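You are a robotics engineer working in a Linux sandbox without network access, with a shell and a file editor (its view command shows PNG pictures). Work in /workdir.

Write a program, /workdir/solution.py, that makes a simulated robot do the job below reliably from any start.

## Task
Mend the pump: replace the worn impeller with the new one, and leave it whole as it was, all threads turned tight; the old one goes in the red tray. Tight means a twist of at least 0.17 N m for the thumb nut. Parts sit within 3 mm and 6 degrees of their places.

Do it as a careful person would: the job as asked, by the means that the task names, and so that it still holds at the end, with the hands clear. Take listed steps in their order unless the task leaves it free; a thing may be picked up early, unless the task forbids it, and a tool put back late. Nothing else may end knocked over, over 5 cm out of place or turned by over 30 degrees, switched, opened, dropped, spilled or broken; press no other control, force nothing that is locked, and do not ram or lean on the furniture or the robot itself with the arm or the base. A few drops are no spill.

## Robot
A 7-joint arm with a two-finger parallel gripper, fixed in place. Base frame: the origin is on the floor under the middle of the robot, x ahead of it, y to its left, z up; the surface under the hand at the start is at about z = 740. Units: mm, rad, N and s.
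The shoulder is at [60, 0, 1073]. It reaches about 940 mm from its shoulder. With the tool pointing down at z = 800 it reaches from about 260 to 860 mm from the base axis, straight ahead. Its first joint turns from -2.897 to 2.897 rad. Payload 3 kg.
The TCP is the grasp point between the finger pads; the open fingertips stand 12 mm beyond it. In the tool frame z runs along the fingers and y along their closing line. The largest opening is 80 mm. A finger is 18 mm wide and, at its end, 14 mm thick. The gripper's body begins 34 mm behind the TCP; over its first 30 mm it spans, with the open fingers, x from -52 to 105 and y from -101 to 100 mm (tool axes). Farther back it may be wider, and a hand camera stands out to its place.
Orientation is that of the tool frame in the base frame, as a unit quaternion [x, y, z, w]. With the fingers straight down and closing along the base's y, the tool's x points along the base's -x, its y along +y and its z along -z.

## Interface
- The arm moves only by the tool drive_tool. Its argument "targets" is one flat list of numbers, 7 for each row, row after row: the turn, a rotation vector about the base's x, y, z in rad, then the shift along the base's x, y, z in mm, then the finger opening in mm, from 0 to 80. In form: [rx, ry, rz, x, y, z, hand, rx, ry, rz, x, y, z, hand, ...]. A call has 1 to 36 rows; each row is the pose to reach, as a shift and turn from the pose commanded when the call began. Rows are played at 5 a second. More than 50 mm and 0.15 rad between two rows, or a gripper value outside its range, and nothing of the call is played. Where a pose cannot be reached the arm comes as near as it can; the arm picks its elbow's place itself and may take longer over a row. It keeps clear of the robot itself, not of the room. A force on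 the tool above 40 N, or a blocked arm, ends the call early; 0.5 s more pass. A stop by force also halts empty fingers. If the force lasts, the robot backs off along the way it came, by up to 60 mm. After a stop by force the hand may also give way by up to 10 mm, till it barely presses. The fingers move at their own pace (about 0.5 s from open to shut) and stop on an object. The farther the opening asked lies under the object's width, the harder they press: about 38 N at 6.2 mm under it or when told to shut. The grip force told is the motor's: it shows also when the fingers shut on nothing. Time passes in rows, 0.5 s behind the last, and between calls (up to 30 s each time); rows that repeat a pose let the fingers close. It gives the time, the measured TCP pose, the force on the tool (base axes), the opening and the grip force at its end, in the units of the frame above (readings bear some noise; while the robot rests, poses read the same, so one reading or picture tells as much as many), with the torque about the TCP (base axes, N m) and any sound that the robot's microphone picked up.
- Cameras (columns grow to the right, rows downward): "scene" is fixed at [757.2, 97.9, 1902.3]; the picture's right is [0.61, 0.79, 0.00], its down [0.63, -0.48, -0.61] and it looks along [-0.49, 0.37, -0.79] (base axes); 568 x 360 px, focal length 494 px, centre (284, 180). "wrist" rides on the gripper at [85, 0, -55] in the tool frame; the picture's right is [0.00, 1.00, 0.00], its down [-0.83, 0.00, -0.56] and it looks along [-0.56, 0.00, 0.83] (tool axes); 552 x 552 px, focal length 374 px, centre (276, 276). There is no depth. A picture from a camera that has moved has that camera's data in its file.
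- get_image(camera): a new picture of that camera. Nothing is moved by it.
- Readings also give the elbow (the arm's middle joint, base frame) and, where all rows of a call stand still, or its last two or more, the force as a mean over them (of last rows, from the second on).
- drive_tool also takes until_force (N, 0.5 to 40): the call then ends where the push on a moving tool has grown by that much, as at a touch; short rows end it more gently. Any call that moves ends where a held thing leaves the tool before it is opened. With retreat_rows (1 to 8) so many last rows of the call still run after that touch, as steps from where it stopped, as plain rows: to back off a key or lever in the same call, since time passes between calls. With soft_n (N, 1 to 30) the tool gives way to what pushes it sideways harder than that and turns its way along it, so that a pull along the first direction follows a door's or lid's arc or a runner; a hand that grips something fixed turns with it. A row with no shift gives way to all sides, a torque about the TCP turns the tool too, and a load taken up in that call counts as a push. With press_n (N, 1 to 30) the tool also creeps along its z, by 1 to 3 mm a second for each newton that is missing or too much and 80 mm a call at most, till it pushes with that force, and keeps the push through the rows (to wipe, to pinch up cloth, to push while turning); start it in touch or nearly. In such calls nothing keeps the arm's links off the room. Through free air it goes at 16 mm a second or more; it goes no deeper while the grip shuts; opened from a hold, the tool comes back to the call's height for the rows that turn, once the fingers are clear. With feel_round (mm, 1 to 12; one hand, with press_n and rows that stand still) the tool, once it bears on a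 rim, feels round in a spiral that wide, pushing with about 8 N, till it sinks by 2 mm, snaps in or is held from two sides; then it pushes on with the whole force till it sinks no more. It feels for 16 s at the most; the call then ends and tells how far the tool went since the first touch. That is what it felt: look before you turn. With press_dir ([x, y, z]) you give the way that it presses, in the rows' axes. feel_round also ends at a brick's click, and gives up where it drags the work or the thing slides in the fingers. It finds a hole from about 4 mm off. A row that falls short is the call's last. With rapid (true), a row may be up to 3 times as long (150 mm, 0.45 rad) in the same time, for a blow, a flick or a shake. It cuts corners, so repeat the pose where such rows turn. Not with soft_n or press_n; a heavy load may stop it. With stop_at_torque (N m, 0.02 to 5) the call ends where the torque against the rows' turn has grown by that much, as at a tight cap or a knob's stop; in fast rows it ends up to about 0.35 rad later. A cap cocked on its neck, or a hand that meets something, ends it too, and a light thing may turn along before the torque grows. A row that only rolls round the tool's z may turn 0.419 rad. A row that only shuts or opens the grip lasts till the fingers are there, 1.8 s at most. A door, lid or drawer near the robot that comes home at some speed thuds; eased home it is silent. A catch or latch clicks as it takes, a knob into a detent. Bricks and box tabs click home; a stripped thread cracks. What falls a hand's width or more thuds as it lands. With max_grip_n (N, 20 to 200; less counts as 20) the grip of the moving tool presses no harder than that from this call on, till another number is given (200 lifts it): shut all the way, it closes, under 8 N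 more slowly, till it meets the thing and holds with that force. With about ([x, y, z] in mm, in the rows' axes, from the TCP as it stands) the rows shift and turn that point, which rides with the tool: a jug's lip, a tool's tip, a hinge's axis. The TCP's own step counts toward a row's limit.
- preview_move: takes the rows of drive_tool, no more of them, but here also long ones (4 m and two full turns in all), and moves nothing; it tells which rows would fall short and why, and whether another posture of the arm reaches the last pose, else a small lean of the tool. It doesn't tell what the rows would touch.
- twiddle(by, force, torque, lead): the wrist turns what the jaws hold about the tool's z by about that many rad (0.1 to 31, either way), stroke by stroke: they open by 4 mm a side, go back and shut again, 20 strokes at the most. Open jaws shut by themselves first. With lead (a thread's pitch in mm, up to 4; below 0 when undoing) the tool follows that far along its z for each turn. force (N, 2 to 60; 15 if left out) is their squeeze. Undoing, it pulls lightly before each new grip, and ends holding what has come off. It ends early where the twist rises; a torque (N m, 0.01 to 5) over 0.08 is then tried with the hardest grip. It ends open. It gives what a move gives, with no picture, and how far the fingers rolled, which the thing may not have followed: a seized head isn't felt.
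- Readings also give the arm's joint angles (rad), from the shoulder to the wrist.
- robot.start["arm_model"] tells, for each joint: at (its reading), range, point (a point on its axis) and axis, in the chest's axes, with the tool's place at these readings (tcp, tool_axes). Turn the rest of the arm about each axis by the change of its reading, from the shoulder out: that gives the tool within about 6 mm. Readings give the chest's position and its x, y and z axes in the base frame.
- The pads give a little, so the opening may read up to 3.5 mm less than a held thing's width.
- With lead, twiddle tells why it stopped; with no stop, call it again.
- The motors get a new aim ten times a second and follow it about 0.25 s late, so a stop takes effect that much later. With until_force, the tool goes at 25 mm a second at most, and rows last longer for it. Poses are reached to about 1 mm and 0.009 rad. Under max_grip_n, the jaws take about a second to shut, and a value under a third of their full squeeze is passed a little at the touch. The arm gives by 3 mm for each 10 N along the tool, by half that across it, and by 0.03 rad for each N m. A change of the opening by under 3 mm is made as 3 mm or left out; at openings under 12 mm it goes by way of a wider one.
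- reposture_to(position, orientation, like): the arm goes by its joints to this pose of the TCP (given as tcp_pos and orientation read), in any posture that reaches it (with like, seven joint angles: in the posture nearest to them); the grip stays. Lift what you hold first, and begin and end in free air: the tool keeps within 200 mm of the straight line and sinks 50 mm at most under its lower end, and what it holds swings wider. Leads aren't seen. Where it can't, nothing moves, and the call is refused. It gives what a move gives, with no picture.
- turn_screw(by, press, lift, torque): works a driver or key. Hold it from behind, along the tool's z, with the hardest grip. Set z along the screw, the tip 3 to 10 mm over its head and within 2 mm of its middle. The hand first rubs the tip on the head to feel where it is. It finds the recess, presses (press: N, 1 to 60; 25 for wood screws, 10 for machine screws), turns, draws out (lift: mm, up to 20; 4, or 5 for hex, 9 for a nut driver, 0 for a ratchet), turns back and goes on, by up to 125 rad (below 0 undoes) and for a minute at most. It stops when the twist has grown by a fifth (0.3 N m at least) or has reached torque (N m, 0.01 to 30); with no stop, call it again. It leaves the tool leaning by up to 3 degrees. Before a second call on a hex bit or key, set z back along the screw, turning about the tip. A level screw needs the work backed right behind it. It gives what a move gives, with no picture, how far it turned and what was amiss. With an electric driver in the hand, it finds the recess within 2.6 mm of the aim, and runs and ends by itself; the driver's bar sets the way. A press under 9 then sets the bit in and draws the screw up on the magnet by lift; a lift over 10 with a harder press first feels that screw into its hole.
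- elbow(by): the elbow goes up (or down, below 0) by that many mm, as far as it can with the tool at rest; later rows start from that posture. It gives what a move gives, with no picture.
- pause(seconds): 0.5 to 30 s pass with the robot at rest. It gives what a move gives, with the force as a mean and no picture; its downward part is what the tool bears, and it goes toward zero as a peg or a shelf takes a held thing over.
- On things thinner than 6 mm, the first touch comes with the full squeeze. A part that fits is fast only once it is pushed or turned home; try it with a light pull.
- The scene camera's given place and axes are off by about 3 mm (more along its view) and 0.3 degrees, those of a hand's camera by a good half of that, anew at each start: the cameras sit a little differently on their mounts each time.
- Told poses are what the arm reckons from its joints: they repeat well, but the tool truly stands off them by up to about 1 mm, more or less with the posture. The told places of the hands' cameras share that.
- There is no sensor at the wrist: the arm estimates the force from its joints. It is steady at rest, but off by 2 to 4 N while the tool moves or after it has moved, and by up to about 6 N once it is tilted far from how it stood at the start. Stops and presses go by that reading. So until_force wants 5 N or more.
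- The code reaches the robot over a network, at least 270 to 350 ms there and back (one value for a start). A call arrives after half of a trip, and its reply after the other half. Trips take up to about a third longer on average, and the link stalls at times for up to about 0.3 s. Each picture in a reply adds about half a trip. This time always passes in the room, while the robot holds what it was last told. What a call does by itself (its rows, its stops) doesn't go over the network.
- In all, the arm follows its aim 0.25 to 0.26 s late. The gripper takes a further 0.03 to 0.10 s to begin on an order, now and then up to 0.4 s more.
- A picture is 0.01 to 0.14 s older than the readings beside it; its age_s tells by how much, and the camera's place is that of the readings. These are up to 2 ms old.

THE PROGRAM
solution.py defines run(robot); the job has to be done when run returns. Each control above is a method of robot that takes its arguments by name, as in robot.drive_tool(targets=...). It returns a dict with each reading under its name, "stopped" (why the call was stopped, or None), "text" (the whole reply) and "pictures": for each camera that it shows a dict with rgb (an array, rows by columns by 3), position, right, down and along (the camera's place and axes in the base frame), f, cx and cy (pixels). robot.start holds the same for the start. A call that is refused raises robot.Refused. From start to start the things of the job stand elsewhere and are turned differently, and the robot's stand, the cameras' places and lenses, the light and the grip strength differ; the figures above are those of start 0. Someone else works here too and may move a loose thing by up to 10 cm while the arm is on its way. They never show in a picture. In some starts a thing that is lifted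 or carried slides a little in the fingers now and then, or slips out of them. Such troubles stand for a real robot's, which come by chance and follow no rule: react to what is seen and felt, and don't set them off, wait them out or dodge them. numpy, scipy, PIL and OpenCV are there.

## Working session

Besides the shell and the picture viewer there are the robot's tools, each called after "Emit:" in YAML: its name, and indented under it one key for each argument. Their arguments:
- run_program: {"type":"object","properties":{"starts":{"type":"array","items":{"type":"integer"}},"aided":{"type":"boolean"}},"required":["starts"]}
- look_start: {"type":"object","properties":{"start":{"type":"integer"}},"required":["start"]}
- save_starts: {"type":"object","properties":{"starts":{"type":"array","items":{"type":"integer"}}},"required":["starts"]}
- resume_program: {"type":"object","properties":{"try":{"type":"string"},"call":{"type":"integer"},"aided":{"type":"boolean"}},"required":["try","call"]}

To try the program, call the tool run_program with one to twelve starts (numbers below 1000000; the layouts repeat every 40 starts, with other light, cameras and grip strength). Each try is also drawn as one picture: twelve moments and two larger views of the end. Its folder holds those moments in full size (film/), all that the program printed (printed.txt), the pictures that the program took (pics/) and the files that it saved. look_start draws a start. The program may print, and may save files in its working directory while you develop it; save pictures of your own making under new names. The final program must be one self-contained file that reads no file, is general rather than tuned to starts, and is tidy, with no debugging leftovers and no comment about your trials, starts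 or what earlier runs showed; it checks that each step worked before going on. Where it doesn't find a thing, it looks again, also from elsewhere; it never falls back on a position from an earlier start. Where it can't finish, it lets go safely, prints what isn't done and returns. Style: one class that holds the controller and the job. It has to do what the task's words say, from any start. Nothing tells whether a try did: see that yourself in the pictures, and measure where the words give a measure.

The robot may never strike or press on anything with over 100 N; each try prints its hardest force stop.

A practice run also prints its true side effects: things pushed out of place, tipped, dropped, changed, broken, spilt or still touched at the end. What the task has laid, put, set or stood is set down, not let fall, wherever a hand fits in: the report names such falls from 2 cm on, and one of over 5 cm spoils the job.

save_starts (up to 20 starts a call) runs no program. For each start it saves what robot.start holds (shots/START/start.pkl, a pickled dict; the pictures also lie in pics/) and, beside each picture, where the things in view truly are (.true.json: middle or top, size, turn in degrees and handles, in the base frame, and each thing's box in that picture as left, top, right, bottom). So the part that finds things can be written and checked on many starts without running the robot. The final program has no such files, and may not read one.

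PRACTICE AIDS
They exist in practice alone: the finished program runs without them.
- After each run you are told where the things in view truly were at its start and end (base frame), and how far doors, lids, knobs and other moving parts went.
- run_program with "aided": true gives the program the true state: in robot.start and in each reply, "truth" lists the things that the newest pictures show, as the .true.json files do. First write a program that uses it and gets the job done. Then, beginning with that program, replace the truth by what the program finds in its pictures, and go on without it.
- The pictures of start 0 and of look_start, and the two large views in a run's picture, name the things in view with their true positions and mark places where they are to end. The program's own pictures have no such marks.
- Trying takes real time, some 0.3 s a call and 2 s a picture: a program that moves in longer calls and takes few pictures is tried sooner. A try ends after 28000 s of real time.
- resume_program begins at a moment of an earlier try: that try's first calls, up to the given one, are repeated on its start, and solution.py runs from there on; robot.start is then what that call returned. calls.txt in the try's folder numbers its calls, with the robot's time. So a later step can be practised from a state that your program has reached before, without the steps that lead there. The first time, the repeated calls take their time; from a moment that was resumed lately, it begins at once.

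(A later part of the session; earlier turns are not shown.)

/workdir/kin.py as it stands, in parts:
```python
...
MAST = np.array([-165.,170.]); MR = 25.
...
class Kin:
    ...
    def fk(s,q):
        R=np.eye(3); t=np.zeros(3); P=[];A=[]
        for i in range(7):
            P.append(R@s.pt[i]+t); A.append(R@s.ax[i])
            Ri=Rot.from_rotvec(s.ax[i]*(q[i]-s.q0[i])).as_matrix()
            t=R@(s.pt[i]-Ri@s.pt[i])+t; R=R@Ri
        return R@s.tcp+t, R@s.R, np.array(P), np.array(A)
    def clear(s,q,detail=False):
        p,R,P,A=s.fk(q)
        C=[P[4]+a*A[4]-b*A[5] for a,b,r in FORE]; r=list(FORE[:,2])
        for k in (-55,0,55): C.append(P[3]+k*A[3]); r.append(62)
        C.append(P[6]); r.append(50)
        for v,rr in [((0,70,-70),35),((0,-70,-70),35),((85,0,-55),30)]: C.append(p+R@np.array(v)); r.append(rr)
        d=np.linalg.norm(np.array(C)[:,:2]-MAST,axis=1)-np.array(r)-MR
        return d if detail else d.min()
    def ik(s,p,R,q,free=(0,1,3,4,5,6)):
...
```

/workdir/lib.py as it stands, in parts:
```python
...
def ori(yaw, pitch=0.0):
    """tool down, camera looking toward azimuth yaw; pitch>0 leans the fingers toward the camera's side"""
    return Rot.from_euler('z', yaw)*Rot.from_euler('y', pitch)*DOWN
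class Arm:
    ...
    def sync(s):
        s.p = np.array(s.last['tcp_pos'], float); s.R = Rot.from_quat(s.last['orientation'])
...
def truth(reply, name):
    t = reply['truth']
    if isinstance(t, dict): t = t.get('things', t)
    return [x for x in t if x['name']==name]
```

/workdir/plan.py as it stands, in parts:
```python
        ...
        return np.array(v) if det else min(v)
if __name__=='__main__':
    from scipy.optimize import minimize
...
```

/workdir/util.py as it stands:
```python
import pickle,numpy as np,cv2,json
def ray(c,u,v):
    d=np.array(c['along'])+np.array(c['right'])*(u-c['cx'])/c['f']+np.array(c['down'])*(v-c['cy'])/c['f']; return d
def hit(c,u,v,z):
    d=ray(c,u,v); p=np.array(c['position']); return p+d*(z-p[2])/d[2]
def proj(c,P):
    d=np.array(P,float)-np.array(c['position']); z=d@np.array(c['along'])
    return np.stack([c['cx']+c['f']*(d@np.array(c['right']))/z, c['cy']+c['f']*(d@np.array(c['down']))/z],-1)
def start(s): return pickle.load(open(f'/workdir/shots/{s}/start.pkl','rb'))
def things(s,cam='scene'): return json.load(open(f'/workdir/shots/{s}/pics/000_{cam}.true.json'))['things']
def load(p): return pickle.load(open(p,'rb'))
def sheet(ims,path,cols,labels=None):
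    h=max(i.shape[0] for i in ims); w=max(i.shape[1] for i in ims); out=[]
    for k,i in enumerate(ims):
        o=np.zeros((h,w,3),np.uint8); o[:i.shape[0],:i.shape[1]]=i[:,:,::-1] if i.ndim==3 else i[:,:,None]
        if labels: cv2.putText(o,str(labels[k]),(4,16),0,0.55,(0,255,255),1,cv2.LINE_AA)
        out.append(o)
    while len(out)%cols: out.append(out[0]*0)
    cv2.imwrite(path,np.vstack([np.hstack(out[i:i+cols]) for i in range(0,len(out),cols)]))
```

```bash
cd /workdir; cat > plan3.py <<'EOF'
from util import *; from kin import *; from lib import ori
import sys
np.set_printoptions(precision=2,suppress=True,linewidth=200)
def rotm(a,t):
    K=np.array([[0,-a[2],a[1]],[a[2],0,-a[0]],[-a[1],a[0],0]]); return np.eye(3)+np.sin(t)[:,None,None]*K+(1-np.cos(t))[:,None,None]*(K@K)
HAND=np.array([(0,0,-210,50),(0,0,-140,55),(0,70,-70,38),(0,-70,-70,38),(0,0,-70,52),(85,0,-55,30),(0,40,-5,20),(0,-40,-5,20)],float)
FO=np.array([(0,0,55),(0,-82,50),(-50,-95,27),(-80,-90,27),(-110,-85,27),(-140,-75,30),(-175,-50,40),(-215,0,55),(-260,0,56),(-300,0,56),(-340,0,56),(-370,0,52)],float)
def spheres(k,Q):
    n=len(Q); R=np.tile(np.eye(3),(n,1,1)); t=np.zeros((n,3)); P=[];A=[]
    for i in range(7):
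        P.append(R@k.pt[i]+t); A.append(R@k.ax[i]); Ri=rotm(k.ax[i],Q[:,i]-k.q0[i])
        t=np.einsum('nij,nj->ni',R,k.pt[i]-Ri@k.pt[i])+t; R=R@Ri
    p=R@k.tcp+t; M=R@k.R
    C=[P[4]+a*A[4]-b*A[5] for a,b,r in FO]+[P[3]+a*A[3] for a in (-57,0,57)]+[P[2]-60*A[2]]+[p+M@h[:3] for h in HAND]
    r=np.r_[FO[:,2],57,57,57,58,HAND[:,3]]
    return np.stack(C,1),r,P,A,p,M
U=np.array([0.28,-0.12,1]);U/=np.linalg.norm(U); W=np.array([-0.41,-0.91,0]); W-=U*(W@U); W/=np.linalg.norm(W); N=np.cross(U,W)
def screen(C,r,c):
    d=C-c; return (np.sqrt(np.minimum(d@U,0)**2+np.minimum(d@W,0)**2+np.maximum(d@N,0)**2)-r).min(1)
def room(k,Q,corners):
    C,r,P,A,p,M=spheres(k,Q)
    h=np.linalg.norm(C[...,:2]-MAST,axis=2)
    mast=(np.hypot(h,np.maximum(C[...,2]-1500,0))-r-MR).min(1)
    head=(np.hypot(np.maximum(h-115,0),np.maximum(np.abs(C[...,2]-1540)-60,0))-r).min(1)
    wall=(C[...,0]-r).min(1)+530
    B=np.stack([P[1]-[0,0,170],P[1]-[0,0,70],P[1]+60*A[1],P[1],P[1]-60*A[1],P[1]+120*A[2],P[1]+220*A[2]],1)
    me=(np.linalg.norm(C[:,-8:,None]-B[:,None],axis=3).min(2)-r[-8:]).min(1)-70
    scr=np.min([screen(C,r,c) for c in corners],0)
    return np.stack([mast,scr,head,wall,me,(C[...,2]-r).min(1)-820],1),p
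ks=[Kin(start(s)) for s in (0,3,15,22)]
print(N)
CS=[]
for k in ks:
    cs=[]
    for cy in (-110,-70,-30):
        C,r=spheres(k,k.q0[None])[:2]; cx=-400
        while screen(C,r,np.array([cx+2,cy,1358]))[0]>0 and cx<-200: cx+=2
        cs.append(np.array([cx,cy,1358.]))
    CS.append(cs); print(cs)
ALL=[c for cs in CS for c in cs]
goal=np.array([1.3,-0.09,0,2.15,0,1.08,0])
T=np.linspace(0,1,13)[:,None]
def seg(k,a,b,cs): return room(k,a+(b-a)*T,cs)
def score(V,show=False):
    v=[]
    for k,cs in zip(ks,CS):
        c,p=seg(k,k.q0,V[0],cs); want=c[0][None]+(35-c[0][None]).clip(0)*0
        g=(c-np.minimum(c[0],15)[None]*(1-T))[1:]/np.maximum(T[1:],0.15); v.append(g.ravel())
        if show: print(np.round(c[:,:2].T))
    qs=list(V)+[goal]; pen=0
    for a,b in zip(qs,qs[1:]):
        c,p=seg(ks[0],a,b,ALL); v.append(c.ravel()); pen+=max(0,min(p[0,2],p[-1,2])-p[:,2].min()-30)+max(0,np.linalg.norm(p-(p[0]+(p[-1]-p[0])*T),axis=1).max()-150)
        if show: print(np.round(c.min(1)),c.argmin(1),np.round(p[0]))
    v=np.concatenate(v)
    return -5*np.log(np.exp(-v/5).sum())-1.0*np.linalg.norm(np.diff(np.array([ks[0].q0]+qs),axis=0),axis=1).sum()-pen
if __name__=='__main__':
    rng=np.random.default_rng(int(sys.argv[1]))
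    V=np.array([[1.0,-0.75,1.2,2.45,0.6,1.2,1.6],[1.0,-0.9,1.45,2.3,0.7,1.3,1.6],[1.9,-1.5,1.1,2.5,0.7,2.0,1.4],[2.4,-1.4,0.32,2.6,0.7,2.7,0.84],[1.7,-1.4,-0.37,2.06,0.4,2.2,0.5]]); best=score(V)
    for i in range(14000):
        Wv=V+rng.normal(size=V.shape)*rng.choice([0.01,0.03,0.1])*(rng.random(V.shape)<rng.choice([0.06,0.2])); Wv=np.clip(Wv,ks[0].lim[:,0]+.2,ks[0].lim[:,1]-.3)
        sc=score(Wv)
        if sc>best: V,best=Wv,sc
    print(best,repr(V)); score(V,True)
EOF
export OMP_NUM_THREADS=1; (python3 plan3.py 0 > tmp/p0.txt &  python3 plan3.py 1 > tmp/p1.txt; wait); cat tmp/p0.txt tmp/p1.txt
```

```text
[ 0.87 -0.39 -0.29]
[array([-200., -110., 1358.]), array([-202.,  -70., 1358.]), array([-206.,  -30., 1358.])]
[array([-200., -110., 1358.]), array([-212.,  -70., 1358.]), array([-218.,  -30., 1358.])]
[array([-200., -110., 1358.]), array([-208.,  -70., 1358.]), array([-206.,  -30., 1358.])]
[array([-200., -110., 1358.]), array([-218.,  -70., 1358.]), array([-222.,  -30., 1358.])]
2.9233516233727785 array([[ 1.51, -0.26,  1.13,  2.34,  0.86,  1.54,  1.61],
       [ 1.65, -0.26,  1.01,  2.46,  0.82,  1.63,  1.59],
       [ 1.94, -0.12,  0.99,  2.74,  0.73,  1.77,  1.55],
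       [ 2.56, -1.53,  0.7 ,  2.74,  0.81,  2.29,  1.29],
       [ 2.04, -1.42, -0.35,  2.68,  0.56,  1.92,  0.8 ]])
[[12. 16. 20. 21. 21. 22. 23. 24. 25. 27. 29. 32. 35.]
 [ 0.  5.  9. 13. 16. 19. 22. 24. 26. 27. 29. 29. 29.]]
[[15. 17. 18. 20. 23. 26. 30. 34. 35. 35. 35. 35. 35.]
 [ 1.  5. 10. 13. 17. 21. 24. 27. 30. 33. 34. 34. 32.]]
[[ 4.  9. 13. 17. 17. 17. 19. 22. 25. 27. 29. 32. 35.]
 [ 1.  5.  9. 13. 16. 19. 22. 24. 26. 28. 29. 30. 29.]]
[[ 7. 12. 14. 17. 19. 21. 23. 25. 26. 28. 30. 32. 35.]
 [ 1.  7. 13. 18. 23. 28. 31. 34. 37. 39. 41. 39. 33.]]
[29. 29. 30. 30. 31. 32. 32. 33. 34. 35. 36. 36. 37.] [1 1 1 1 1 1 1 1 1 1 1 1 1] [-357.   62. 1029.]
[37. 37. 37. 37. 37. 37. 37. 37. 37. 37. 38. 39. 40.] [1 1 1 1 1 1 1 1 1 1 1 1 1] [-300.   31. 1006.]
[40. 36. 42. 40. 42. 54. 52. 51. 42. 35. 47. 48. 48.] [1 1 1 1 1 4 4 4 1 1 1 4 4] [-149.  -94.  961.]
[48. 39. 34. 34. 45. 49. 53. 56. 52. 57. 51. 50. 63.] [4 1 1 1 1 4 4 2 2 2 0 0 0] [ -55. -179. 1085.]
[63. 56. 58. 59. 46. 43. 51. 56. 63. 77. 94. 79. 71.] [0 0 0 2 2 2 2 2 2 2 2 2 2] [ -42.   76. 1253.]
[ 0.87 -0.39 -0.29]
[array([-200., -110., 1358.]), array([-202.,  -70., 1358.]), array([-206.,  -30., 1358.])]
[array([-200., -110., 1358.]), array([-212.,  -70., 1358.]), array([-218.,  -30., 1358.])]
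[array([-200., -110., 1358.]), array([-208.,  -70., 1358.]), array([-206.,  -30., 1358.])]
[array([-200., -110., 1358.]), array([-218.,  -70., 1358.]), array([-222.,  -30., 1358.])]
4.210306470815412 array([[ 1.56, -0.17,  1.21,  2.42,  0.58,  1.42,  1.64],
       [ 1.99, -0.12,  0.9 ,  2.74,  0.65,  1.75,  1.55],
       [ 2.54, -1.22,  0.79,  2.74,  0.84,  2.33,  1.31],
       [ 2.48, -1.46,  0.44,  2.74,  0.81,  2.47,  1.13],
       [ 1.85, -1.23, -0.28,  2.57,  0.5 ,  2.14,  0.68]])
[[12. 16. 19. 19. 19. 20. 21. 23. 25. 28. 32. 36. 41.]
 [ 0.  5. 10. 14. 18. 22. 25. 27. 29. 30. 31. 29. 27.]]
[[15. 17. 19. 21. 24. 27. 31. 36. 36. 36. 38. 39. 41.]
 [ 1.  6. 11. 15. 19. 23. 26. 30. 33. 34. 35. 33. 32.]]
[[ 4.  9. 13. 17. 17. 16. 17. 21. 25. 28. 31. 36. 41.]
 [ 1.  6. 10. 14. 18. 22. 25. 27. 29. 30. 31. 30. 27.]]
[[ 7. 11. 14. 16. 18. 19. 21. 25. 27. 30. 33. 37. 41.]
 [ 1.  7. 14. 20. 25. 30. 34. 37. 39. 41. 41. 37. 32.]]
[27. 28. 29. 30. 31. 33. 34. 36. 38. 40. 41. 40. 38.] [1 1 1 1 1 1 1 1 1 1 2 0 0] [-310.   50.  969.]
[38. 40. 42. 39. 41. 44. 50. 50. 50. 50. 46. 47. 53.] [0 1 1 1 1 1 4 4 4 4 1 1 4] [-142.  -72.  955.]
[53. 53. 51. 50. 49. 49. 50. 49. 46. 43. 43. 44. 46.] [4 1 1 1 1 1 1 1 1 1 1 1 1] [ -50. -187. 1073.]
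[46. 44. 45. 52. 53. 55. 58. 51. 48. 50. 45. 49. 64.] [1 1 1 4 4 4 2 2 2 2 0 0 0] [ -30. -170. 1146.]
[64. 63. 56. 47. 47. 52. 56. 62. 71. 84. 90. 77. 71.] [0 0 2 2 2 2 2 2 2 2 2 2 2] [ -19.   81. 1249.]
```

```bash
cd /workdir; ls; cat lib.py; cat kin.py; cat e4.py; cat util.py
```

```text
e1.py
e2.py
e3.py
e4.py
e5.py
kin.py
lib.py
pics
plan.py
plan2.py
plan3.py
runs
shots
solution.py
start0
tmp
util.py
import numpy as np, math, pickle
from scipy.spatial.transform import Rotation as Rot
DOWN = Rot.from_quat([0,1,0,0])
def ori(yaw, pitch=0.0):
    """tool down, camera looking toward azimuth yaw; pitch>0 leans the fingers toward the camera's side"""
    return Rot.from_euler('z', yaw)*Rot.from_euler('y', pitch)*DOWN
class Arm:
    def __init__(s, robot):
        s.r = robot; s.last = robot.start
        s.p = np.array(s.last['tcp_pos'], float); s.R = Rot.from_quat(s.last['orientation']); s.w = 80.0
        s.n = 0
    def sync(s):
        s.p = np.array(s.last['tcp_pos'], float); s.R = Rot.from_quat(s.last['orientation'])
    def go(s, p=None, R=None, w=None, step=40, rstep=0.13, hold=0, **kw):
        p = s.p if p is None else np.array(p, float); R = s.R if R is None else R
        if w is not None: s.w = w
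        while True:
            d = p - s.p; rv = (R*s.R.inv()).as_rotvec()
            n = max(1, int(math.ceil(max(np.linalg.norm(d)/step, np.linalg.norm(rv)/rstep))))
            m = min(n, 36-hold)
            rows = [list(rv*(i+1)/n)+list(d*(i+1)/n)+[s.w] for i in range(m)]
            rows += [rows[-1]]*hold
            s.last = s.r.drive_tool(targets=[float(v) for r in rows for v in r], **kw)
            if s.last['stopped']:
                print('STOPPED', s.last['stopped']); s.sync()
                if 'until_force' not in kw and 'stop_at_torque' not in kw and 'press_n' not in kw: raise RuntimeError(s.last['text'])
                return s.last
            s.p = s.p + d*m/n; s.R = Rot.from_rotvec(rv*m/n)*s.R
            if m == n: return s.last
    def show(s, tag=''):
        l = s.last
        print(tag, 't', l['time_s'], 'p', l['tcp_pos'], 'cmd', np.round(s.p,1), 'q', l['orientation'], 'F', l['ft_force'], 'T', l['torque'], 'w', l['width'], 'gf', l['finger_force'], 'j', l.get('joint_angles', l.get('joint angles')))
    def pic(s, name, cam='wrist'):
        r = s.r.get_image(camera=cam)
        d = dict(r['pictures'][cam]); d['truth'] = r.get('truth'); d['tcp'] = s.last['tcp_pos']; d['quat'] = s.last['orientation']; d['width']=s.last['width']
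        pickle.dump(d, open(f'my_{name}.pkl','wb'))
        return d
    def view(s, target, yaw, dist, pitch=0.0):
        R = ori(yaw, pitch)
        cam = np.array(target) - dist*R.apply([-0.56,0,0.83])
        return cam - R.apply([85,0,-55]), R
def truth(reply, name):
    t = reply['truth']
    if isinstance(t, dict): t = t.get('things', t)
    return [x for x in t if x['name']==name]
import numpy as np, math
from scipy.spatial.transform import Rotation as Rot
MAST = np.array([-165.,170.]); MR = 25.
# (along forearm, along joint-6 axis, radius)
FORE = np.array([(0,0,55),(0,-82,50),(-50,-95,27),(-80,-90,27),(-110,-85,27),(-140,-75,30),(-175,-50,40),(-215,0,55),(-260,0,58),(-320,0,60)],float)
class Kin:
    def __init__(s, start):
        m = start['arm_model']; s.q0=np.array(m['at']); s.lim=np.array(m['range'])
        ch=np.array(start['chest position'])
        s.pt=np.array(m['point'])+ch; s.ax=np.array(m['axis']); s.ax/=np.linalg.norm(s.ax,axis=1)[:,None]
        s.tcp=np.array(m['tcp'])+ch; s.R=Rot.from_quat(start['orientation']).as_matrix()
    def fk(s,q):
        R=np.eye(3); t=np.zeros(3); P=[];A=[]
        for i in range(7):
            P.append(R@s.pt[i]+t); A.append(R@s.ax[i])
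            Ri=Rot.from_rotvec(s.ax[i]*(q[i]-s.q0[i])).as_matrix()
            t=R@(s.pt[i]-Ri@s.pt[i])+t; R=R@Ri
        return R@s.tcp+t, R@s.R, np.array(P), np.array(A)
    def clear(s,q,detail=False):
        p,R,P,A=s.fk(q)
        C=[P[4]+a*A[4]-b*A[5] for a,b,r in FORE]; r=list(FORE[:,2])
        for k in (-55,0,55): C.append(P[3]+k*A[3]); r.append(62)
        C.append(P[6]); r.append(50)
        for v,rr in [((0,70,-70),35),((0,-70,-70),35),((85,0,-55),30)]: C.append(p+R@np.array(v)); r.append(rr)
        d=np.linalg.norm(np.array(C)[:,:2]-MAST,axis=1)-np.array(r)-MR
        return d if detail else d.min()
    def ik(s,p,R,q,free=(0,1,3,4,5,6)):
        q=np.array(q,float); free=list(free)
        for _ in range(60):
            t,M,P,A=s.fk(q)
            e=np.r_[(p-t)/300,Rot.from_matrix(R@M.T).as_rotvec()]
            J=np.vstack([np.cross(A,t-P).T/300,A.T])[:,free]
            q[free]+=np.clip(np.linalg.solve(J.T@J+1e-4*np.eye(len(free)),J.T@e),-.3,.3)
            if np.abs(e).max()<1e-5: break
        return q,np.abs(e).max()
def run(robot):
    np.set_printoptions(precision=3,suppress=True,linewidth=200)
    a = Arm(robot); k = Kin(robot.start)
    m = truth(robot.start,'pump motor')[0]; c = np.array(m['centre']); py = math.radians(m['yaw'])
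    az=math.atan2(c[1],c[0]-60)
    def st(tag):
        q=np.array(a.last['joint angles']); print(tag,a.last['time_s'],a.last['tcp_pos'],q,round(k.clear(q)),a.last['elbow'],a.last['stopped'],[x for x in a.last if 'lean' in x])
    def to(q):
        p,R,_,_=k.fk(q)
        try:
            a.last=robot.reposture_to(position=[float(v) for v in p],orientation=[float(v) for v in Rot.from_matrix(R).as_quat()],like=[float(v) for v in q]); a.sync()
        except robot.Refused as e:
            print('refused',q,e); return False
        print('want',q,p); st('got'); return True
    g,e=k.ik(np.array([60+520*math.cos(az),520*math.sin(az),1080]),ori(az).as_matrix(),[az,0,0,2.1,0,1.1,0])
    st('start')
    f=lambda q:(lambda P,A:np.array([(MAST-P[4][:2])@A[4][:2]/np.linalg.norm(A[4][:2]),(MAST-P[4][:2])@A[5][:2]/np.linalg.norm(A[5][:2])]))(*k.fk(q)[2:])
    print(f(k.q0))
    q=k.q0.copy()
    if f(q)[1]<70 and -250<f(q)[0]<0:
        for _ in range(50):
            e=np.array([-110,-100])-f(q); J=np.array([(f(q+1e-4*d)-f(q))/1e-4 for d in np.eye(7)]).T[:,:4]
            q[:4]+=0.3*np.linalg.pinv(J)@e
        for v in (q,np.array([2.4,-1.4,0.32,2.6,0.7,2.7,0.84]),np.array([1.7,-1.4,-0.37,2.06,0.4,2.2,0.5])):
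            if not to(v): return
    to(g)
import pickle,numpy as np,cv2,json
def ray(c,u,v):
    d=np.array(c['along'])+np.array(c['right'])*(u-c['cx'])/c['f']+np.array(c['down'])*(v-c['cy'])/c['f']; return d
def hit(c,u,v,z):
    d=ray(c,u,v); p=np.array(c['position']); return p+d*(z-p[2])/d[2]
def proj(c,P):
    d=np.array(P,float)-np.array(c['position']); z=d@np.array(c['along'])
    return np.stack([c['cx']+c['f']*(d@np.array(c['right']))/z, c['cy']+c['f']*(d@np.array(c['down']))/z],-1)
def start(s): return pickle.load(open(f'/workdir/shots/{s}/start.pkl','rb'))
def things(s,cam='scene'): return json.load(open(f'/workdir/shots/{s}/pics/000_{cam}.true.json'))['things']
def load(p): return pickle.load(open(p,'rb'))
def sheet(ims,path,cols,labels=None):
    h=max(i.shape[0] for i in ims); w=max(i.shape[1] for i in ims); out=[]
    for k,i in enumerate(ims):
        o=np.zeros((h,w,3),np.uint8); o[:i.shape[0],:i.shape[1]]=i[:,:,::-1] if i.ndim==3 else i[:,:,None]
        if labels: cv2.putText(o,str(labels[k]),(4,16),0,0.55,(0,255,255),1,cv2.LINE_AA)
        out.append(o)
    while len(out)%cols: out.append(out[0]*0)
    cv2.imwrite(path,np.vstack([np.hstack(out[i:i+cols]) for i in range(0,len(out),cols)]))
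```

```bash
cd /workdir; cat > e4.py <<'EOF'
VIA=[[1.51,-0.26,1.13,2.34,0.86,1.54,1.61],[1.65,-0.26,1.01,2.46,0.82,1.63,1.59],[1.94,-0.12,0.99,2.74,0.73,1.77,1.55],[2.56,-1.53,0.70,2.74,0.81,2.29,1.29],[2.04,-1.42,-0.35,2.68,0.56,1.92,0.80],[1.3,-0.09,0,2.15,0,1.08,0]]
def run(robot):
    np.set_printoptions(precision=3,suppress=True,linewidth=200)
    a = Arm(robot); k = Kin(robot.start)
    m = truth(robot.start,'pump motor')[0]; c = np.array(m['centre']); py = math.radians(m['yaw'])
    az=math.atan2(c[1],c[0]-60)
    def st(tag):
        q=np.array(a.last['joint angles']); print(tag,a.last['time_s'],a.last['tcp_pos'],q,round(k.clear(q)),a.last['elbow'],a.last['stopped'],[(x,a.last[x]) for x in a.last if 'lean' in x])
    def to(q):
        p,R,_,_=k.fk(q)
        try:
            a.last=robot.reposture_to(position=[float(v) for v in p],orientation=[float(v) for v in Rot.from_matrix(R).as_quat()],like=[float(v) for v in q]); a.sync()
        except robot.Refused as e:
            print('refused',q,e); return False
        print('want',q,p); st('got'); return not a.last['stopped']
    g,e=k.ik(np.array([60+520*math.cos(az),520*math.sin(az),1080]),ori(az).as_matrix(),[az,0,0,2.1,0,1.1,0])
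    st('start')
    f=lambda q:(lambda P,A:np.array([(MAST-P[4][:2])@A[4][:2]/np.linalg.norm(A[4][:2]),(MAST-P[4][:2])@A[5][:2]/np.linalg.norm(A[5][:2])]))(*k.fk(q)[2:])
    print(f(k.q0))
    q=k.q0.copy()
    if f(q)[1]<70 and -250<f(q)[0]<0:
        for v in VIA:
            if not to(np.array(v)): return
    to(g)
EOF
cat lib.py kin.py e4.py > solution.py
```

```text
(no output)
```

Emit:
run_program:
  starts: [0,3,15,22]
  aided: true

```text
start 0: the program ran to its end; ended at 15 s after 7 calls; force stops 0; side effects: none; picture: runs/014_start0/film.png
truly, at the start (base frame, mm): pump motor middle [71.0, 683.0, 806.0], turned 26.0 degrees; pump seal middle [71.0, 683.0, 808.0], turned 26.0 degrees; new impeller middle [268.0, 648.0, 761.0], turned -20.0 degrees; pump housing middle [76.0, 672.0, 839.0], turned 26.0 degrees; thumb nut middle [28.0, 662.0, 856.0], turned 26.0 degrees; thumb nut middle [114.0, 704.0, 856.0], turned 26.0 degrees; red tray top [431.0, 646.0, 753.0], turned -90.0 degrees
truly, at the end (base frame, mm): pump motor middle [71.0, 683.0, 806.0], turned 26.0 degrees; pump seal middle [71.0, 683.0, 808.0], turned 26.0 degrees; new impeller middle [268.0, 648.0, 761.0], turned -20.0 degrees; pump housing middle [76.0, 672.0, 839.0], turned 26.0 degrees; thumb nut middle [28.0, 662.0, 856.0], turned 26.0 degrees; thumb nut middle [114.0, 704.0, 856.0], turned 26.0 degrees; red tray top [431.0, 646.0, 753.0], turned -90.0 degrees; drain pump board middle [162.0, 708.0, 744.0], turned 0.0 degrees
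start 0.0 [-186.3, 365.9, 1118.6] [ 1.007 -0.689  0.958  2.29   0.565  1.337  1.689] 12 [-85.0, -103.0, 1347.0] None []
[-108.987    2.53 ]
want [ 1.51 -0.26  1.13  2.34  0.86  1.54  1.61] [-356.257   64.872 1028.635]
got 1.8 [-356.1, 64.5, 1028.3] [ 1.508 -0.269  1.133  2.342  0.864  1.541  1.604] 37 [-18.1, -45.2, 1387.3] None []
want [ 1.65 -0.26  1.01  2.46  0.82  1.63  1.59] [-300.208   31.756 1006.381]
got 3.0 [-300.2, 31.5, 1006.0] [ 1.63  -0.267  1.028  2.461  0.826  1.637  1.587] 38 [-8.2, -45.9, 1388.9] None []
want [ 1.94 -0.12  0.99  2.74  0.73  1.77  1.55] [-146.844  -94.387  959.652]
got 4.6 [-146.4, -95.1, 959.3] [ 1.918 -0.126  1.014  2.742  0.735  1.773  1.545] 51 [-6.9, -20.0, 1392.0] None []
want [ 2.56 -1.53  0.7   2.74  0.81  2.29  1.29] [ -55.281 -178.071 1084.751]
got 7.9 [-55.1, -178.0, 1084.5] [ 2.571 -1.525  0.698  2.742  0.808  2.281  1.3  ] 261 [295.0, -214.1, 1150.9] None []
want [ 2.04 -1.42 -0.35  2.68  0.56  1.92  0.8 ] [ -41.955   76.514 1251.301]
got 10.5 [-41.9, 76.7, 1251.4] [ 1.963 -1.396 -0.328  2.674  0.586  1.958  0.744] 65 [197.9, -264.9, 1205.1] None []
want [ 1.3  -0.09  0.    2.15  0.    1.08  0.  ] [ 199.188  500.789 1080.753]
got 13.7 [199.4, 500.9, 1081.0] [ 1.293 -0.087  0.005  2.145  0.002  1.087  0.   ] 126 [75.0, 52.9, 1395.1] None []
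want [ 1.555 -0.088  0.     2.149 -0.001  1.08   0.001] [  68.374  519.933 1080.   ]
got 15.3 [68.1, 520.1, 1080.0] [ 1.395 -0.087  0.157  2.147  0.016  1.084 -0.014] 115 [57.0, 55.0, 1395.0] None []

start 3: the program ran to its end; ended at 16 s after 7 calls; force stops 0; side effects: none; picture: runs/014_start3/film.png
truly, at the start (base frame, mm): pump motor middle [39.0, 791.0, 806.0], turned 13.0 degrees; new impeller middle [34.0, 660.0, 761.0], turned 123.0 degrees; pump housing middle [42.0, 779.0, 839.0], turned 13.0 degrees; thumb nut middle [-7.0, 781.0, 856.0], turned 13.0 degrees; thumb nut middle [86.0, 801.0, 856.0], turned 13.0 degrees; red tray top [325.0, 724.0, 753.0], turned -91.0 degrees
truly, at the end (base frame, mm): pump motor middle [39.0, 791.0, 806.0], turned 13.0 degrees; pump seal middle [39.0, 791.0, 808.0], turned 13.0 degrees; new impeller middle [34.0, 660.0, 761.0], turned 123.0 degrees; pump housing middle [42.0, 779.0, 839.0], turned 13.0 degrees; thumb nut middle [-7.0, 781.0, 856.0], turned 13.0 degrees; thumb nut middle [86.0, 801.0, 856.0], turned 13.0 degrees; red tray top [325.0, 724.0, 753.0], turned -91.0 degrees; drain pump board middle [56.0, 787.0, 744.0], turned -1.0 degrees
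start 0.0 [-234.5, 336.4, 1110.7] [ 1.077 -0.707  1.009  2.283  0.597  1.333  1.796] 15 [-83.0, -118.0, 1342.0] None []
[-89.86  -31.088]
want [ 1.51 -0.26  1.13  2.34  0.86  1.54  1.61] [-356.524   64.901 1028.646]
got 1.8 [-356.5, 64.5, 1028.9] [ 1.506 -0.264  1.134  2.339  0.862  1.545  1.613] 36 [-17.9, -43.9, 1387.0] None []
want [ 1.65 -0.26  1.01  2.46  0.82  1.63  1.59] [-300.471   31.776 1006.375]
got 3.0 [-300.0, 31.6, 1006.5] [ 1.644 -0.269  1.018  2.461  0.824  1.632  1.585] 39 [-7.1, -47.1, 1388.9] None []
want [ 1.94 -0.12  0.99  2.74  0.73  1.77  1.55] [-147.1    -94.402  959.612]
got 4.7 [-146.8, -94.0, 959.8] [ 1.906 -0.131  1.025  2.74   0.735  1.778  1.539] 51 [-6.9, -22.0, 1392.0] None []
want [ 2.56 -1.53  0.7   2.74  0.81  2.29  1.29] [ -55.548 -178.085 1084.746]
got 8.1 [-55.7, -178.4, 1084.6] [ 2.543 -1.541  0.705  2.737  0.813  2.306  1.272] 261 [288.9, -220.9, 1144.8] None []
want [ 2.04 -1.42 -0.35  2.68  0.56  1.92  0.8 ] [ -42.195   76.559 1251.26 ]
got 10.9 [-42.2, 76.4, 1251.3] [ 1.967 -1.393 -0.326  2.672  0.583  1.958  0.744] 64 [199.0, -264.0, 1206.0] None []
want [ 1.3  -0.09  0.    2.15  0.    1.08  0.  ] [ 199.035  500.788 1080.717]
got 14.2 [199.1, 500.7, 1080.9] [ 1.295 -0.089  0.005  2.147 -0.002  1.086  0.003] 126 [74.1, 51.9, 1394.9] None []
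want [ 1.597 -0.088  0.     2.149  0.     1.08  -0.001] [  46.2    519.817 1080.   ]
got 16.0 [45.9, 520.0, 1079.8] [ 1.583 -0.087  0.016  2.147 -0.003  1.084  0.002] 118 [58.0, 54.8, 1395.1] None []

start 15: the program ran to its end; ended at 16 s after 7 calls; force stops 0; side effects: none; picture: runs/014_start15/film.png
truly, at the start (base frame, mm): pump motor middle [98.0, 793.0, 806.0], turned 3.0 degrees; new impeller middle [379.0, 676.0, 761.0], turned -162.0 degrees; pump housing middle [99.0, 781.0, 839.0], turned 3.0 degrees; thumb nut middle [50.0, 790.0, 856.0], turned 3.0 degrees; thumb nut middle [146.0, 796.0, 856.0], turned 3.0 degrees; red tray top [188.0, 605.0, 753.0], turned 37.0 degrees
truly, at the end (base frame, mm): pump motor middle [98.0, 793.0, 806.0], turned 3.0 degrees; pump seal middle [98.0, 793.0, 808.0], turned 3.0 degrees; new impeller middle [379.0, 676.0, 761.0], turned -162.0 degrees; pump housing middle [99.0, 781.0, 839.0], turned 3.0 degrees; thumb nut middle [50.0, 790.0, 856.0], turned 3.0 degrees; thumb nut middle [146.0, 796.0, 856.0], turned 3.0 degrees; red tray top [188.0, 605.0, 753.0], turned 37.0 degrees; tray middle [188.0, 605.0, 760.0], turned 127.0 degrees; drain pump board middle [195.0, 745.0, 744.0], turned -3.0 degrees
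start 0.0 [-139.8, 362.9, 1128.0] [ 0.97  -0.773  0.88   2.34   0.583  1.393  1.566] 5 [-96.0, -115.1, 1336.1] None []
[-105.496   25.125]
want [ 1.51 -0.26  1.13  2.34  0.86  1.54  1.61] [-356.227   64.981 1028.478]
got 1.8 [-356.4, 64.9, 1028.7] [ 1.503 -0.264  1.138  2.337  0.859  1.543  1.606] 36 [-18.0, -44.0, 1387.1] None []
want [ 1.65 -0.26  1.01  2.46  0.82  1.63  1.59] [-300.177   31.854 1006.224]
got 3.0 [-300.0, 31.9, 1006.4] [ 1.635 -0.271  1.021  2.464  0.833  1.635  1.581] 37 [-7.0, -47.8, 1389.0] None []
want [ 1.94 -0.12  0.99  2.74  0.73  1.77  1.55] [-146.797  -94.296  959.501]
got 4.7 [-146.3, -94.7, 959.5] [ 1.92  -0.127  1.012  2.742  0.735  1.773  1.548] 51 [-7.0, -21.0, 1392.1] None []
want [ 2.56 -1.53  0.7   2.74  0.81  2.29  1.29] [ -55.323 -177.94  1084.564]
got 7.9 [-55.3, -178.2, 1084.4] [ 2.564 -1.529  0.698  2.742  0.812  2.288  1.297] 261 [293.0, -215.0, 1150.0] None []
want [ 2.04 -1.42 -0.35  2.68  0.56  1.92  0.8 ] [ -42.065   76.591 1251.132]
got 10.6 [-42.4, 77.1, 1250.9] [ 1.965 -1.391 -0.328  2.674  0.585  1.958  0.744] 64 [199.0, -264.0, 1206.0] None []
want [ 1.3  -0.09  0.    2.15  0.    1.08  0.  ] [ 199.115  500.855 1080.639]
got 13.8 [199.4, 500.8, 1080.1] [ 1.3   -0.087  0.     2.149  0.002  1.082  0.   ] 126 [75.1, 52.0, 1394.9] None []
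want [ 1.523 -0.088  0.     2.149 -0.     1.08   0.   ] [  84.889  519.404 1080.   ]
got 15.4 [84.6, 519.3, 1080.2] [ 1.388 -0.089  0.133  2.149  0.016  1.082 -0.01 ] 116 [58.9, 54.0, 1395.0] None []

start 22: the program ran to its end; ended at 3 s after 1 calls; force stops 0; side effects: none; picture: runs/014_start22/film.png
truly, at the start (base frame, mm): pump motor middle [162.0, 694.0, 806.0], turned 27.0 degrees; pump seal middle [162.0, 694.0, 808.0], turned 27.0 degrees; new impeller middle [330.0, 705.0, 761.0], turned 109.0 degrees; pump housing middle [167.0, 683.0, 839.0], turned 27.0 degrees; thumb nut middle [119.0, 672.0, 856.0], turned 27.0 degrees; thumb nut middle [205.0, 716.0, 856.0], turned 27.0 degrees; red tray top [461.0, 748.0, 753.0], turned -87.0 degrees
truly, at the end (base frame, mm): pump motor middle [162.0, 694.0, 806.0], turned 27.0 degrees; new impeller middle [330.0, 705.0, 761.0], turned 109.0 degrees; pump housing middle [167.0, 683.0, 839.0], turned 27.0 degrees; thumb nut middle [119.0, 672.0, 856.0], turned 27.0 degrees; thumb nut middle [205.0, 716.0, 856.0], turned 27.0 degrees; red tray top [461.0, 748.0, 753.0], turned -87.0 degrees
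start 0.0 [-174.7, 371.2, 1066.8] [ 0.93  -0.71   1.059  2.384  0.649  1.236  1.618] 6 [-102.9, -98.1, 1338.8] None []
[-113.928   -0.08 ]
want [ 1.51 -0.26  1.13  2.34  0.86  1.54  1.61] [-356.257   65.088 1028.648]
got 2.6 [-327.0, 164.4, 1019.6] [ 1.33  -0.333  1.124  2.353  0.782  1.457  1.607] 12 [-29.0, -50.0, 1383.1] the arm was blocked (forearm on something outside); the commanded pose is now the measured one [('the forearm leant on something, up to 61 N', '')]
```

View /workdir/runs/014_start22/film.png

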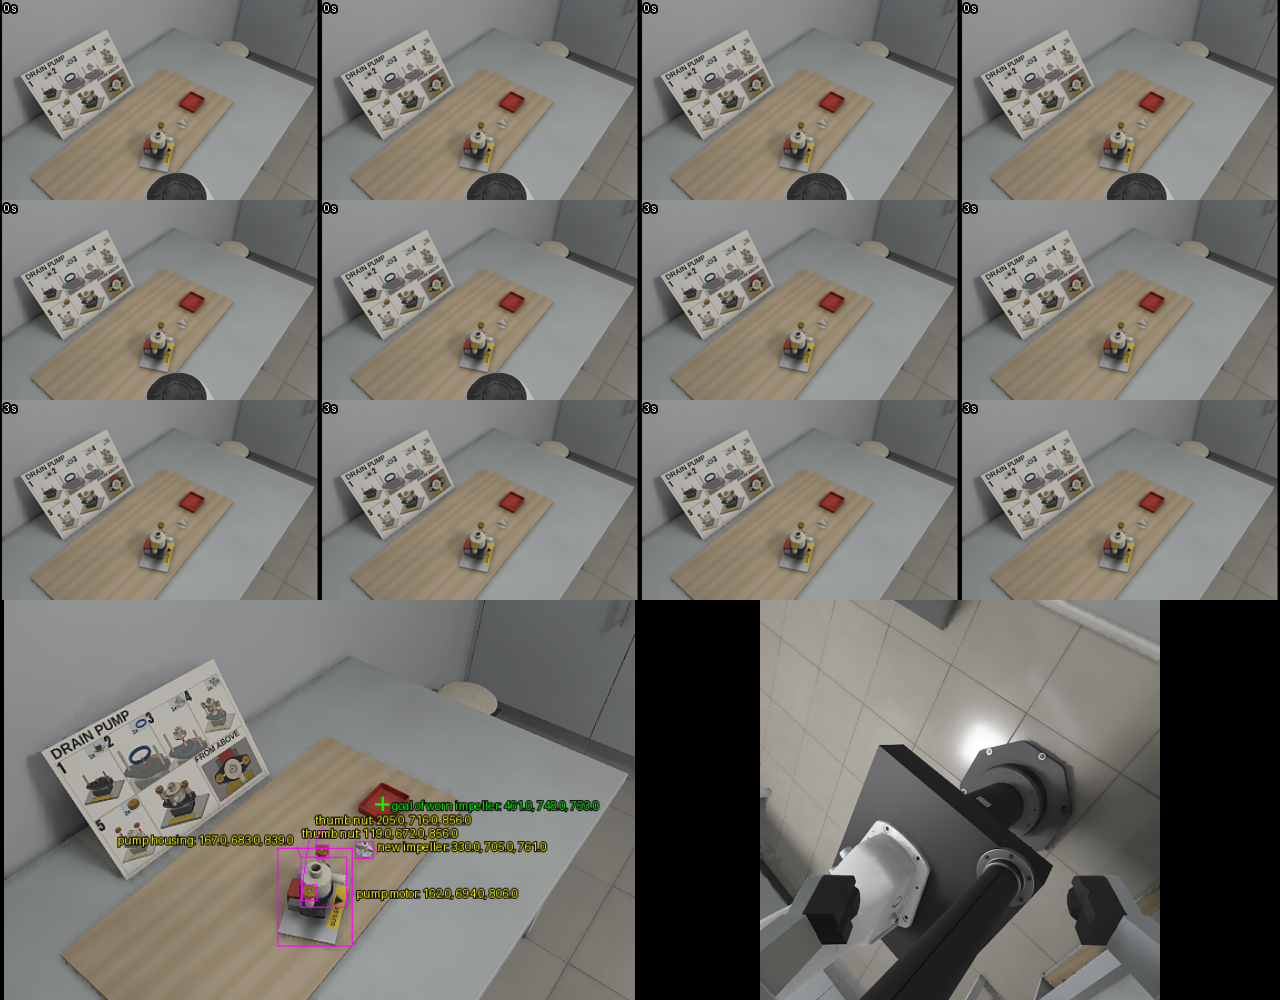

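```bash
cd /workdir; cat plan3.py; ls runs runs/014_start22 runs/014_start22/film; cat runs/014_start22/calls.txt
```

```text
from util import *; from kin import *; from lib import ori
import sys
np.set_printoptions(precision=2,suppress=True,linewidth=200)
def rotm(a,t):
    K=np.array([[0,-a[2],a[1]],[a[2],0,-a[0]],[-a[1],a[0],0]]); return np.eye(3)+np.sin(t)[:,None,None]*K+(1-np.cos(t))[:,None,None]*(K@K)
HAND=np.array([(0,0,-210,50),(0,0,-140,55),(0,70,-70,38),(0,-70,-70,38),(0,0,-70,52),(85,0,-55,30),(0,40,-5,20),(0,-40,-5,20)],float)
FO=np.array([(0,0,55),(0,-82,50),(-50,-95,27),(-80,-90,27),(-110,-85,27),(-140,-75,30),(-175,-50,40),(-215,0,55),(-260,0,56),(-300,0,56),(-340,0,56),(-370,0,52)],float)
def spheres(k,Q):
    n=len(Q); R=np.tile(np.eye(3),(n,1,1)); t=np.zeros((n,3)); P=[];A=[]
    for i in range(7):
        P.append(R@k.pt[i]+t); A.append(R@k.ax[i]); Ri=rotm(k.ax[i],Q[:,i]-k.q0[i])
        t=np.einsum('nij,nj->ni',R,k.pt[i]-Ri@k.pt[i])+t; R=R@Ri
    p=R@k.tcp+t; M=R@k.R
    C=[P[4]+a*A[4]-b*A[5] for a,b,r in FO]+[P[3]+a*A[3] for a in (-57,0,57)]+[P[2]-60*A[2]]+[p+M@h[:3] for h in HAND]
    r=np.r_[FO[:,2],57,57,57,58,HAND[:,3]]
    return np.stack(C,1),r,P,A,p,M
U=np.array([0.28,-0.12,1]);U/=np.linalg.norm(U); W=np.array([-0.41,-0.91,0]); W-=U*(W@U); W/=np.linalg.norm(W); N=np.cross(U,W)
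def screen(C,r,c):
    d=C-c; return (np.sqrt(np.minimum(d@U,0)**2+np.minimum(d@W,0)**2+np.maximum(d@N,0)**2)-r).min(1)
def room(k,Q,corners):
    C,r,P,A,p,M=spheres(k,Q)
    h=np.linalg.norm(C[...,:2]-MAST,axis=2)
    mast=(np.hypot(h,np.maximum(C[...,2]-1500,0))-r-MR).min(1)
    head=(np.hypot(np.maximum(h-115,0),np.maximum(np.abs(C[...,2]-1540)-60,0))-r).min(1)
    wall=(C[...,0]-r).min(1)+530
    B=np.stack([P[1]-[0,0,170],P[1]-[0,0,70],P[1]+60*A[1],P[1],P[1]-60*A[1],P[1]+120*A[2],P[1]+220*A[2]],1)
    me=(np.linalg.norm(C[:,-8:,None]-B[:,None],axis=3).min(2)-r[-8:]).min(1)-70
    scr=np.min([screen(C,r,c) for c in corners],0)
    return np.stack([mast,scr,head,wall,me,(C[...,2]-r).min(1)-820],1),p
ks=[Kin(start(s)) for s in (0,3,15,22)]
print(N)
CS=[]
for k in ks:
    cs=[]
    for cy in (-110,-70,-30):
        C,r=spheres(k,k.q0[None])[:2]; cx=-400
        while screen(C,r,np.array([cx+2,cy,1358]))[0]>0 and cx<-200: cx+=2
        cs.append(np.array([cx,cy,1358.]))
    CS.append(cs); print(cs)
ALL=[c for cs in CS for c in cs]
goal=np.array([1.3,-0.09,0,2.15,0,1.08,0])
T=np.linspace(0,1,13)[:,None]
def seg(k,a,b,cs): return room(k,a+(b-a)*T,cs)
def score(V,show=False):
    v=[]
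    for k,cs in zip(ks,CS):
        c,p=seg(k,k.q0,V[0],cs); want=c[0][None]+(35-c[0][None]).clip(0)*0
        g=(c-np.minimum(c[0],15)[None]*(1-T))[1:]/np.maximum(T[1:],0.15); v.append(g.ravel())
        if show: print(np.round(c[:,:2].T))
    qs=list(V)+[goal]; pen=0
    for a,b in zip(qs,qs[1:]):
        c,p=seg(ks[0],a,b,ALL); v.append(c.ravel()); pen+=max(0,min(p[0,2],p[-1,2])-p[:,2].min()-30)+max(0,np.linalg.norm(p-(p[0]+(p[-1]-p[0])*T),axis=1).max()-150)
        if show: print(np.round(c.min(1)),c.argmin(1),np.round(p[0]))
    v=np.concatenate(v)
    return -5*np.log(np.exp(-v/5).sum())-1.0*np.linalg.norm(np.diff(np.array([ks[0].q0]+qs),axis=0),axis=1).sum()-pen
if __name__=='__main__':
    rng=np.random.default_rng(int(sys.argv[1]))
    V=np.array([[1.0,-0.75,1.2,2.45,0.6,1.2,1.6],[1.0,-0.9,1.45,2.3,0.7,1.3,1.6],[1.9,-1.5,1.1,2.5,0.7,2.0,1.4],[2.4,-1.4,0.32,2.6,0.7,2.7,0.84],[1.7,-1.4,-0.37,2.06,0.4,2.2,0.5]]); best=score(V)
    for i in range(14000):
        Wv=V+rng.normal(size=V.shape)*rng.choice([0.01,0.03,0.1])*(rng.random(V.shape)<rng.choice([0.06,0.2])); Wv=np.clip(Wv,ks[0].lim[:,0]+.2,ks[0].lim[:,1]-.3)
        sc=score(Wv)
        if sc>best: V,best=Wv,sc
    print(best,repr(V)); score(V,True)
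runs:
002_start1
004_start0
005_start8
006_start8
007_start8
008_start0
008_start15
008_start22
008_start3
009_start0
009_start15
009_start22
009_start3
010_start8
011_start0
011_start1
011_start15
011_start22
011_start3
011_start4
012_start8
013_start20
013_start24
013_start8
014_start0
014_start15
014_start22
014_start3

runs/014_start22:
calls.txt
film
film.png
pics
printed.txt
solution.py

runs/014_start22/film:
00_0s.png
01_0s.png
02_0s.png
03_0s.png
04_0s.png
05_0s.png
06_3s.png
07_3s.png
08_3s.png
09_3s.png
10_3s.png
11_3s.png
1 2.6 s reposture_to
```

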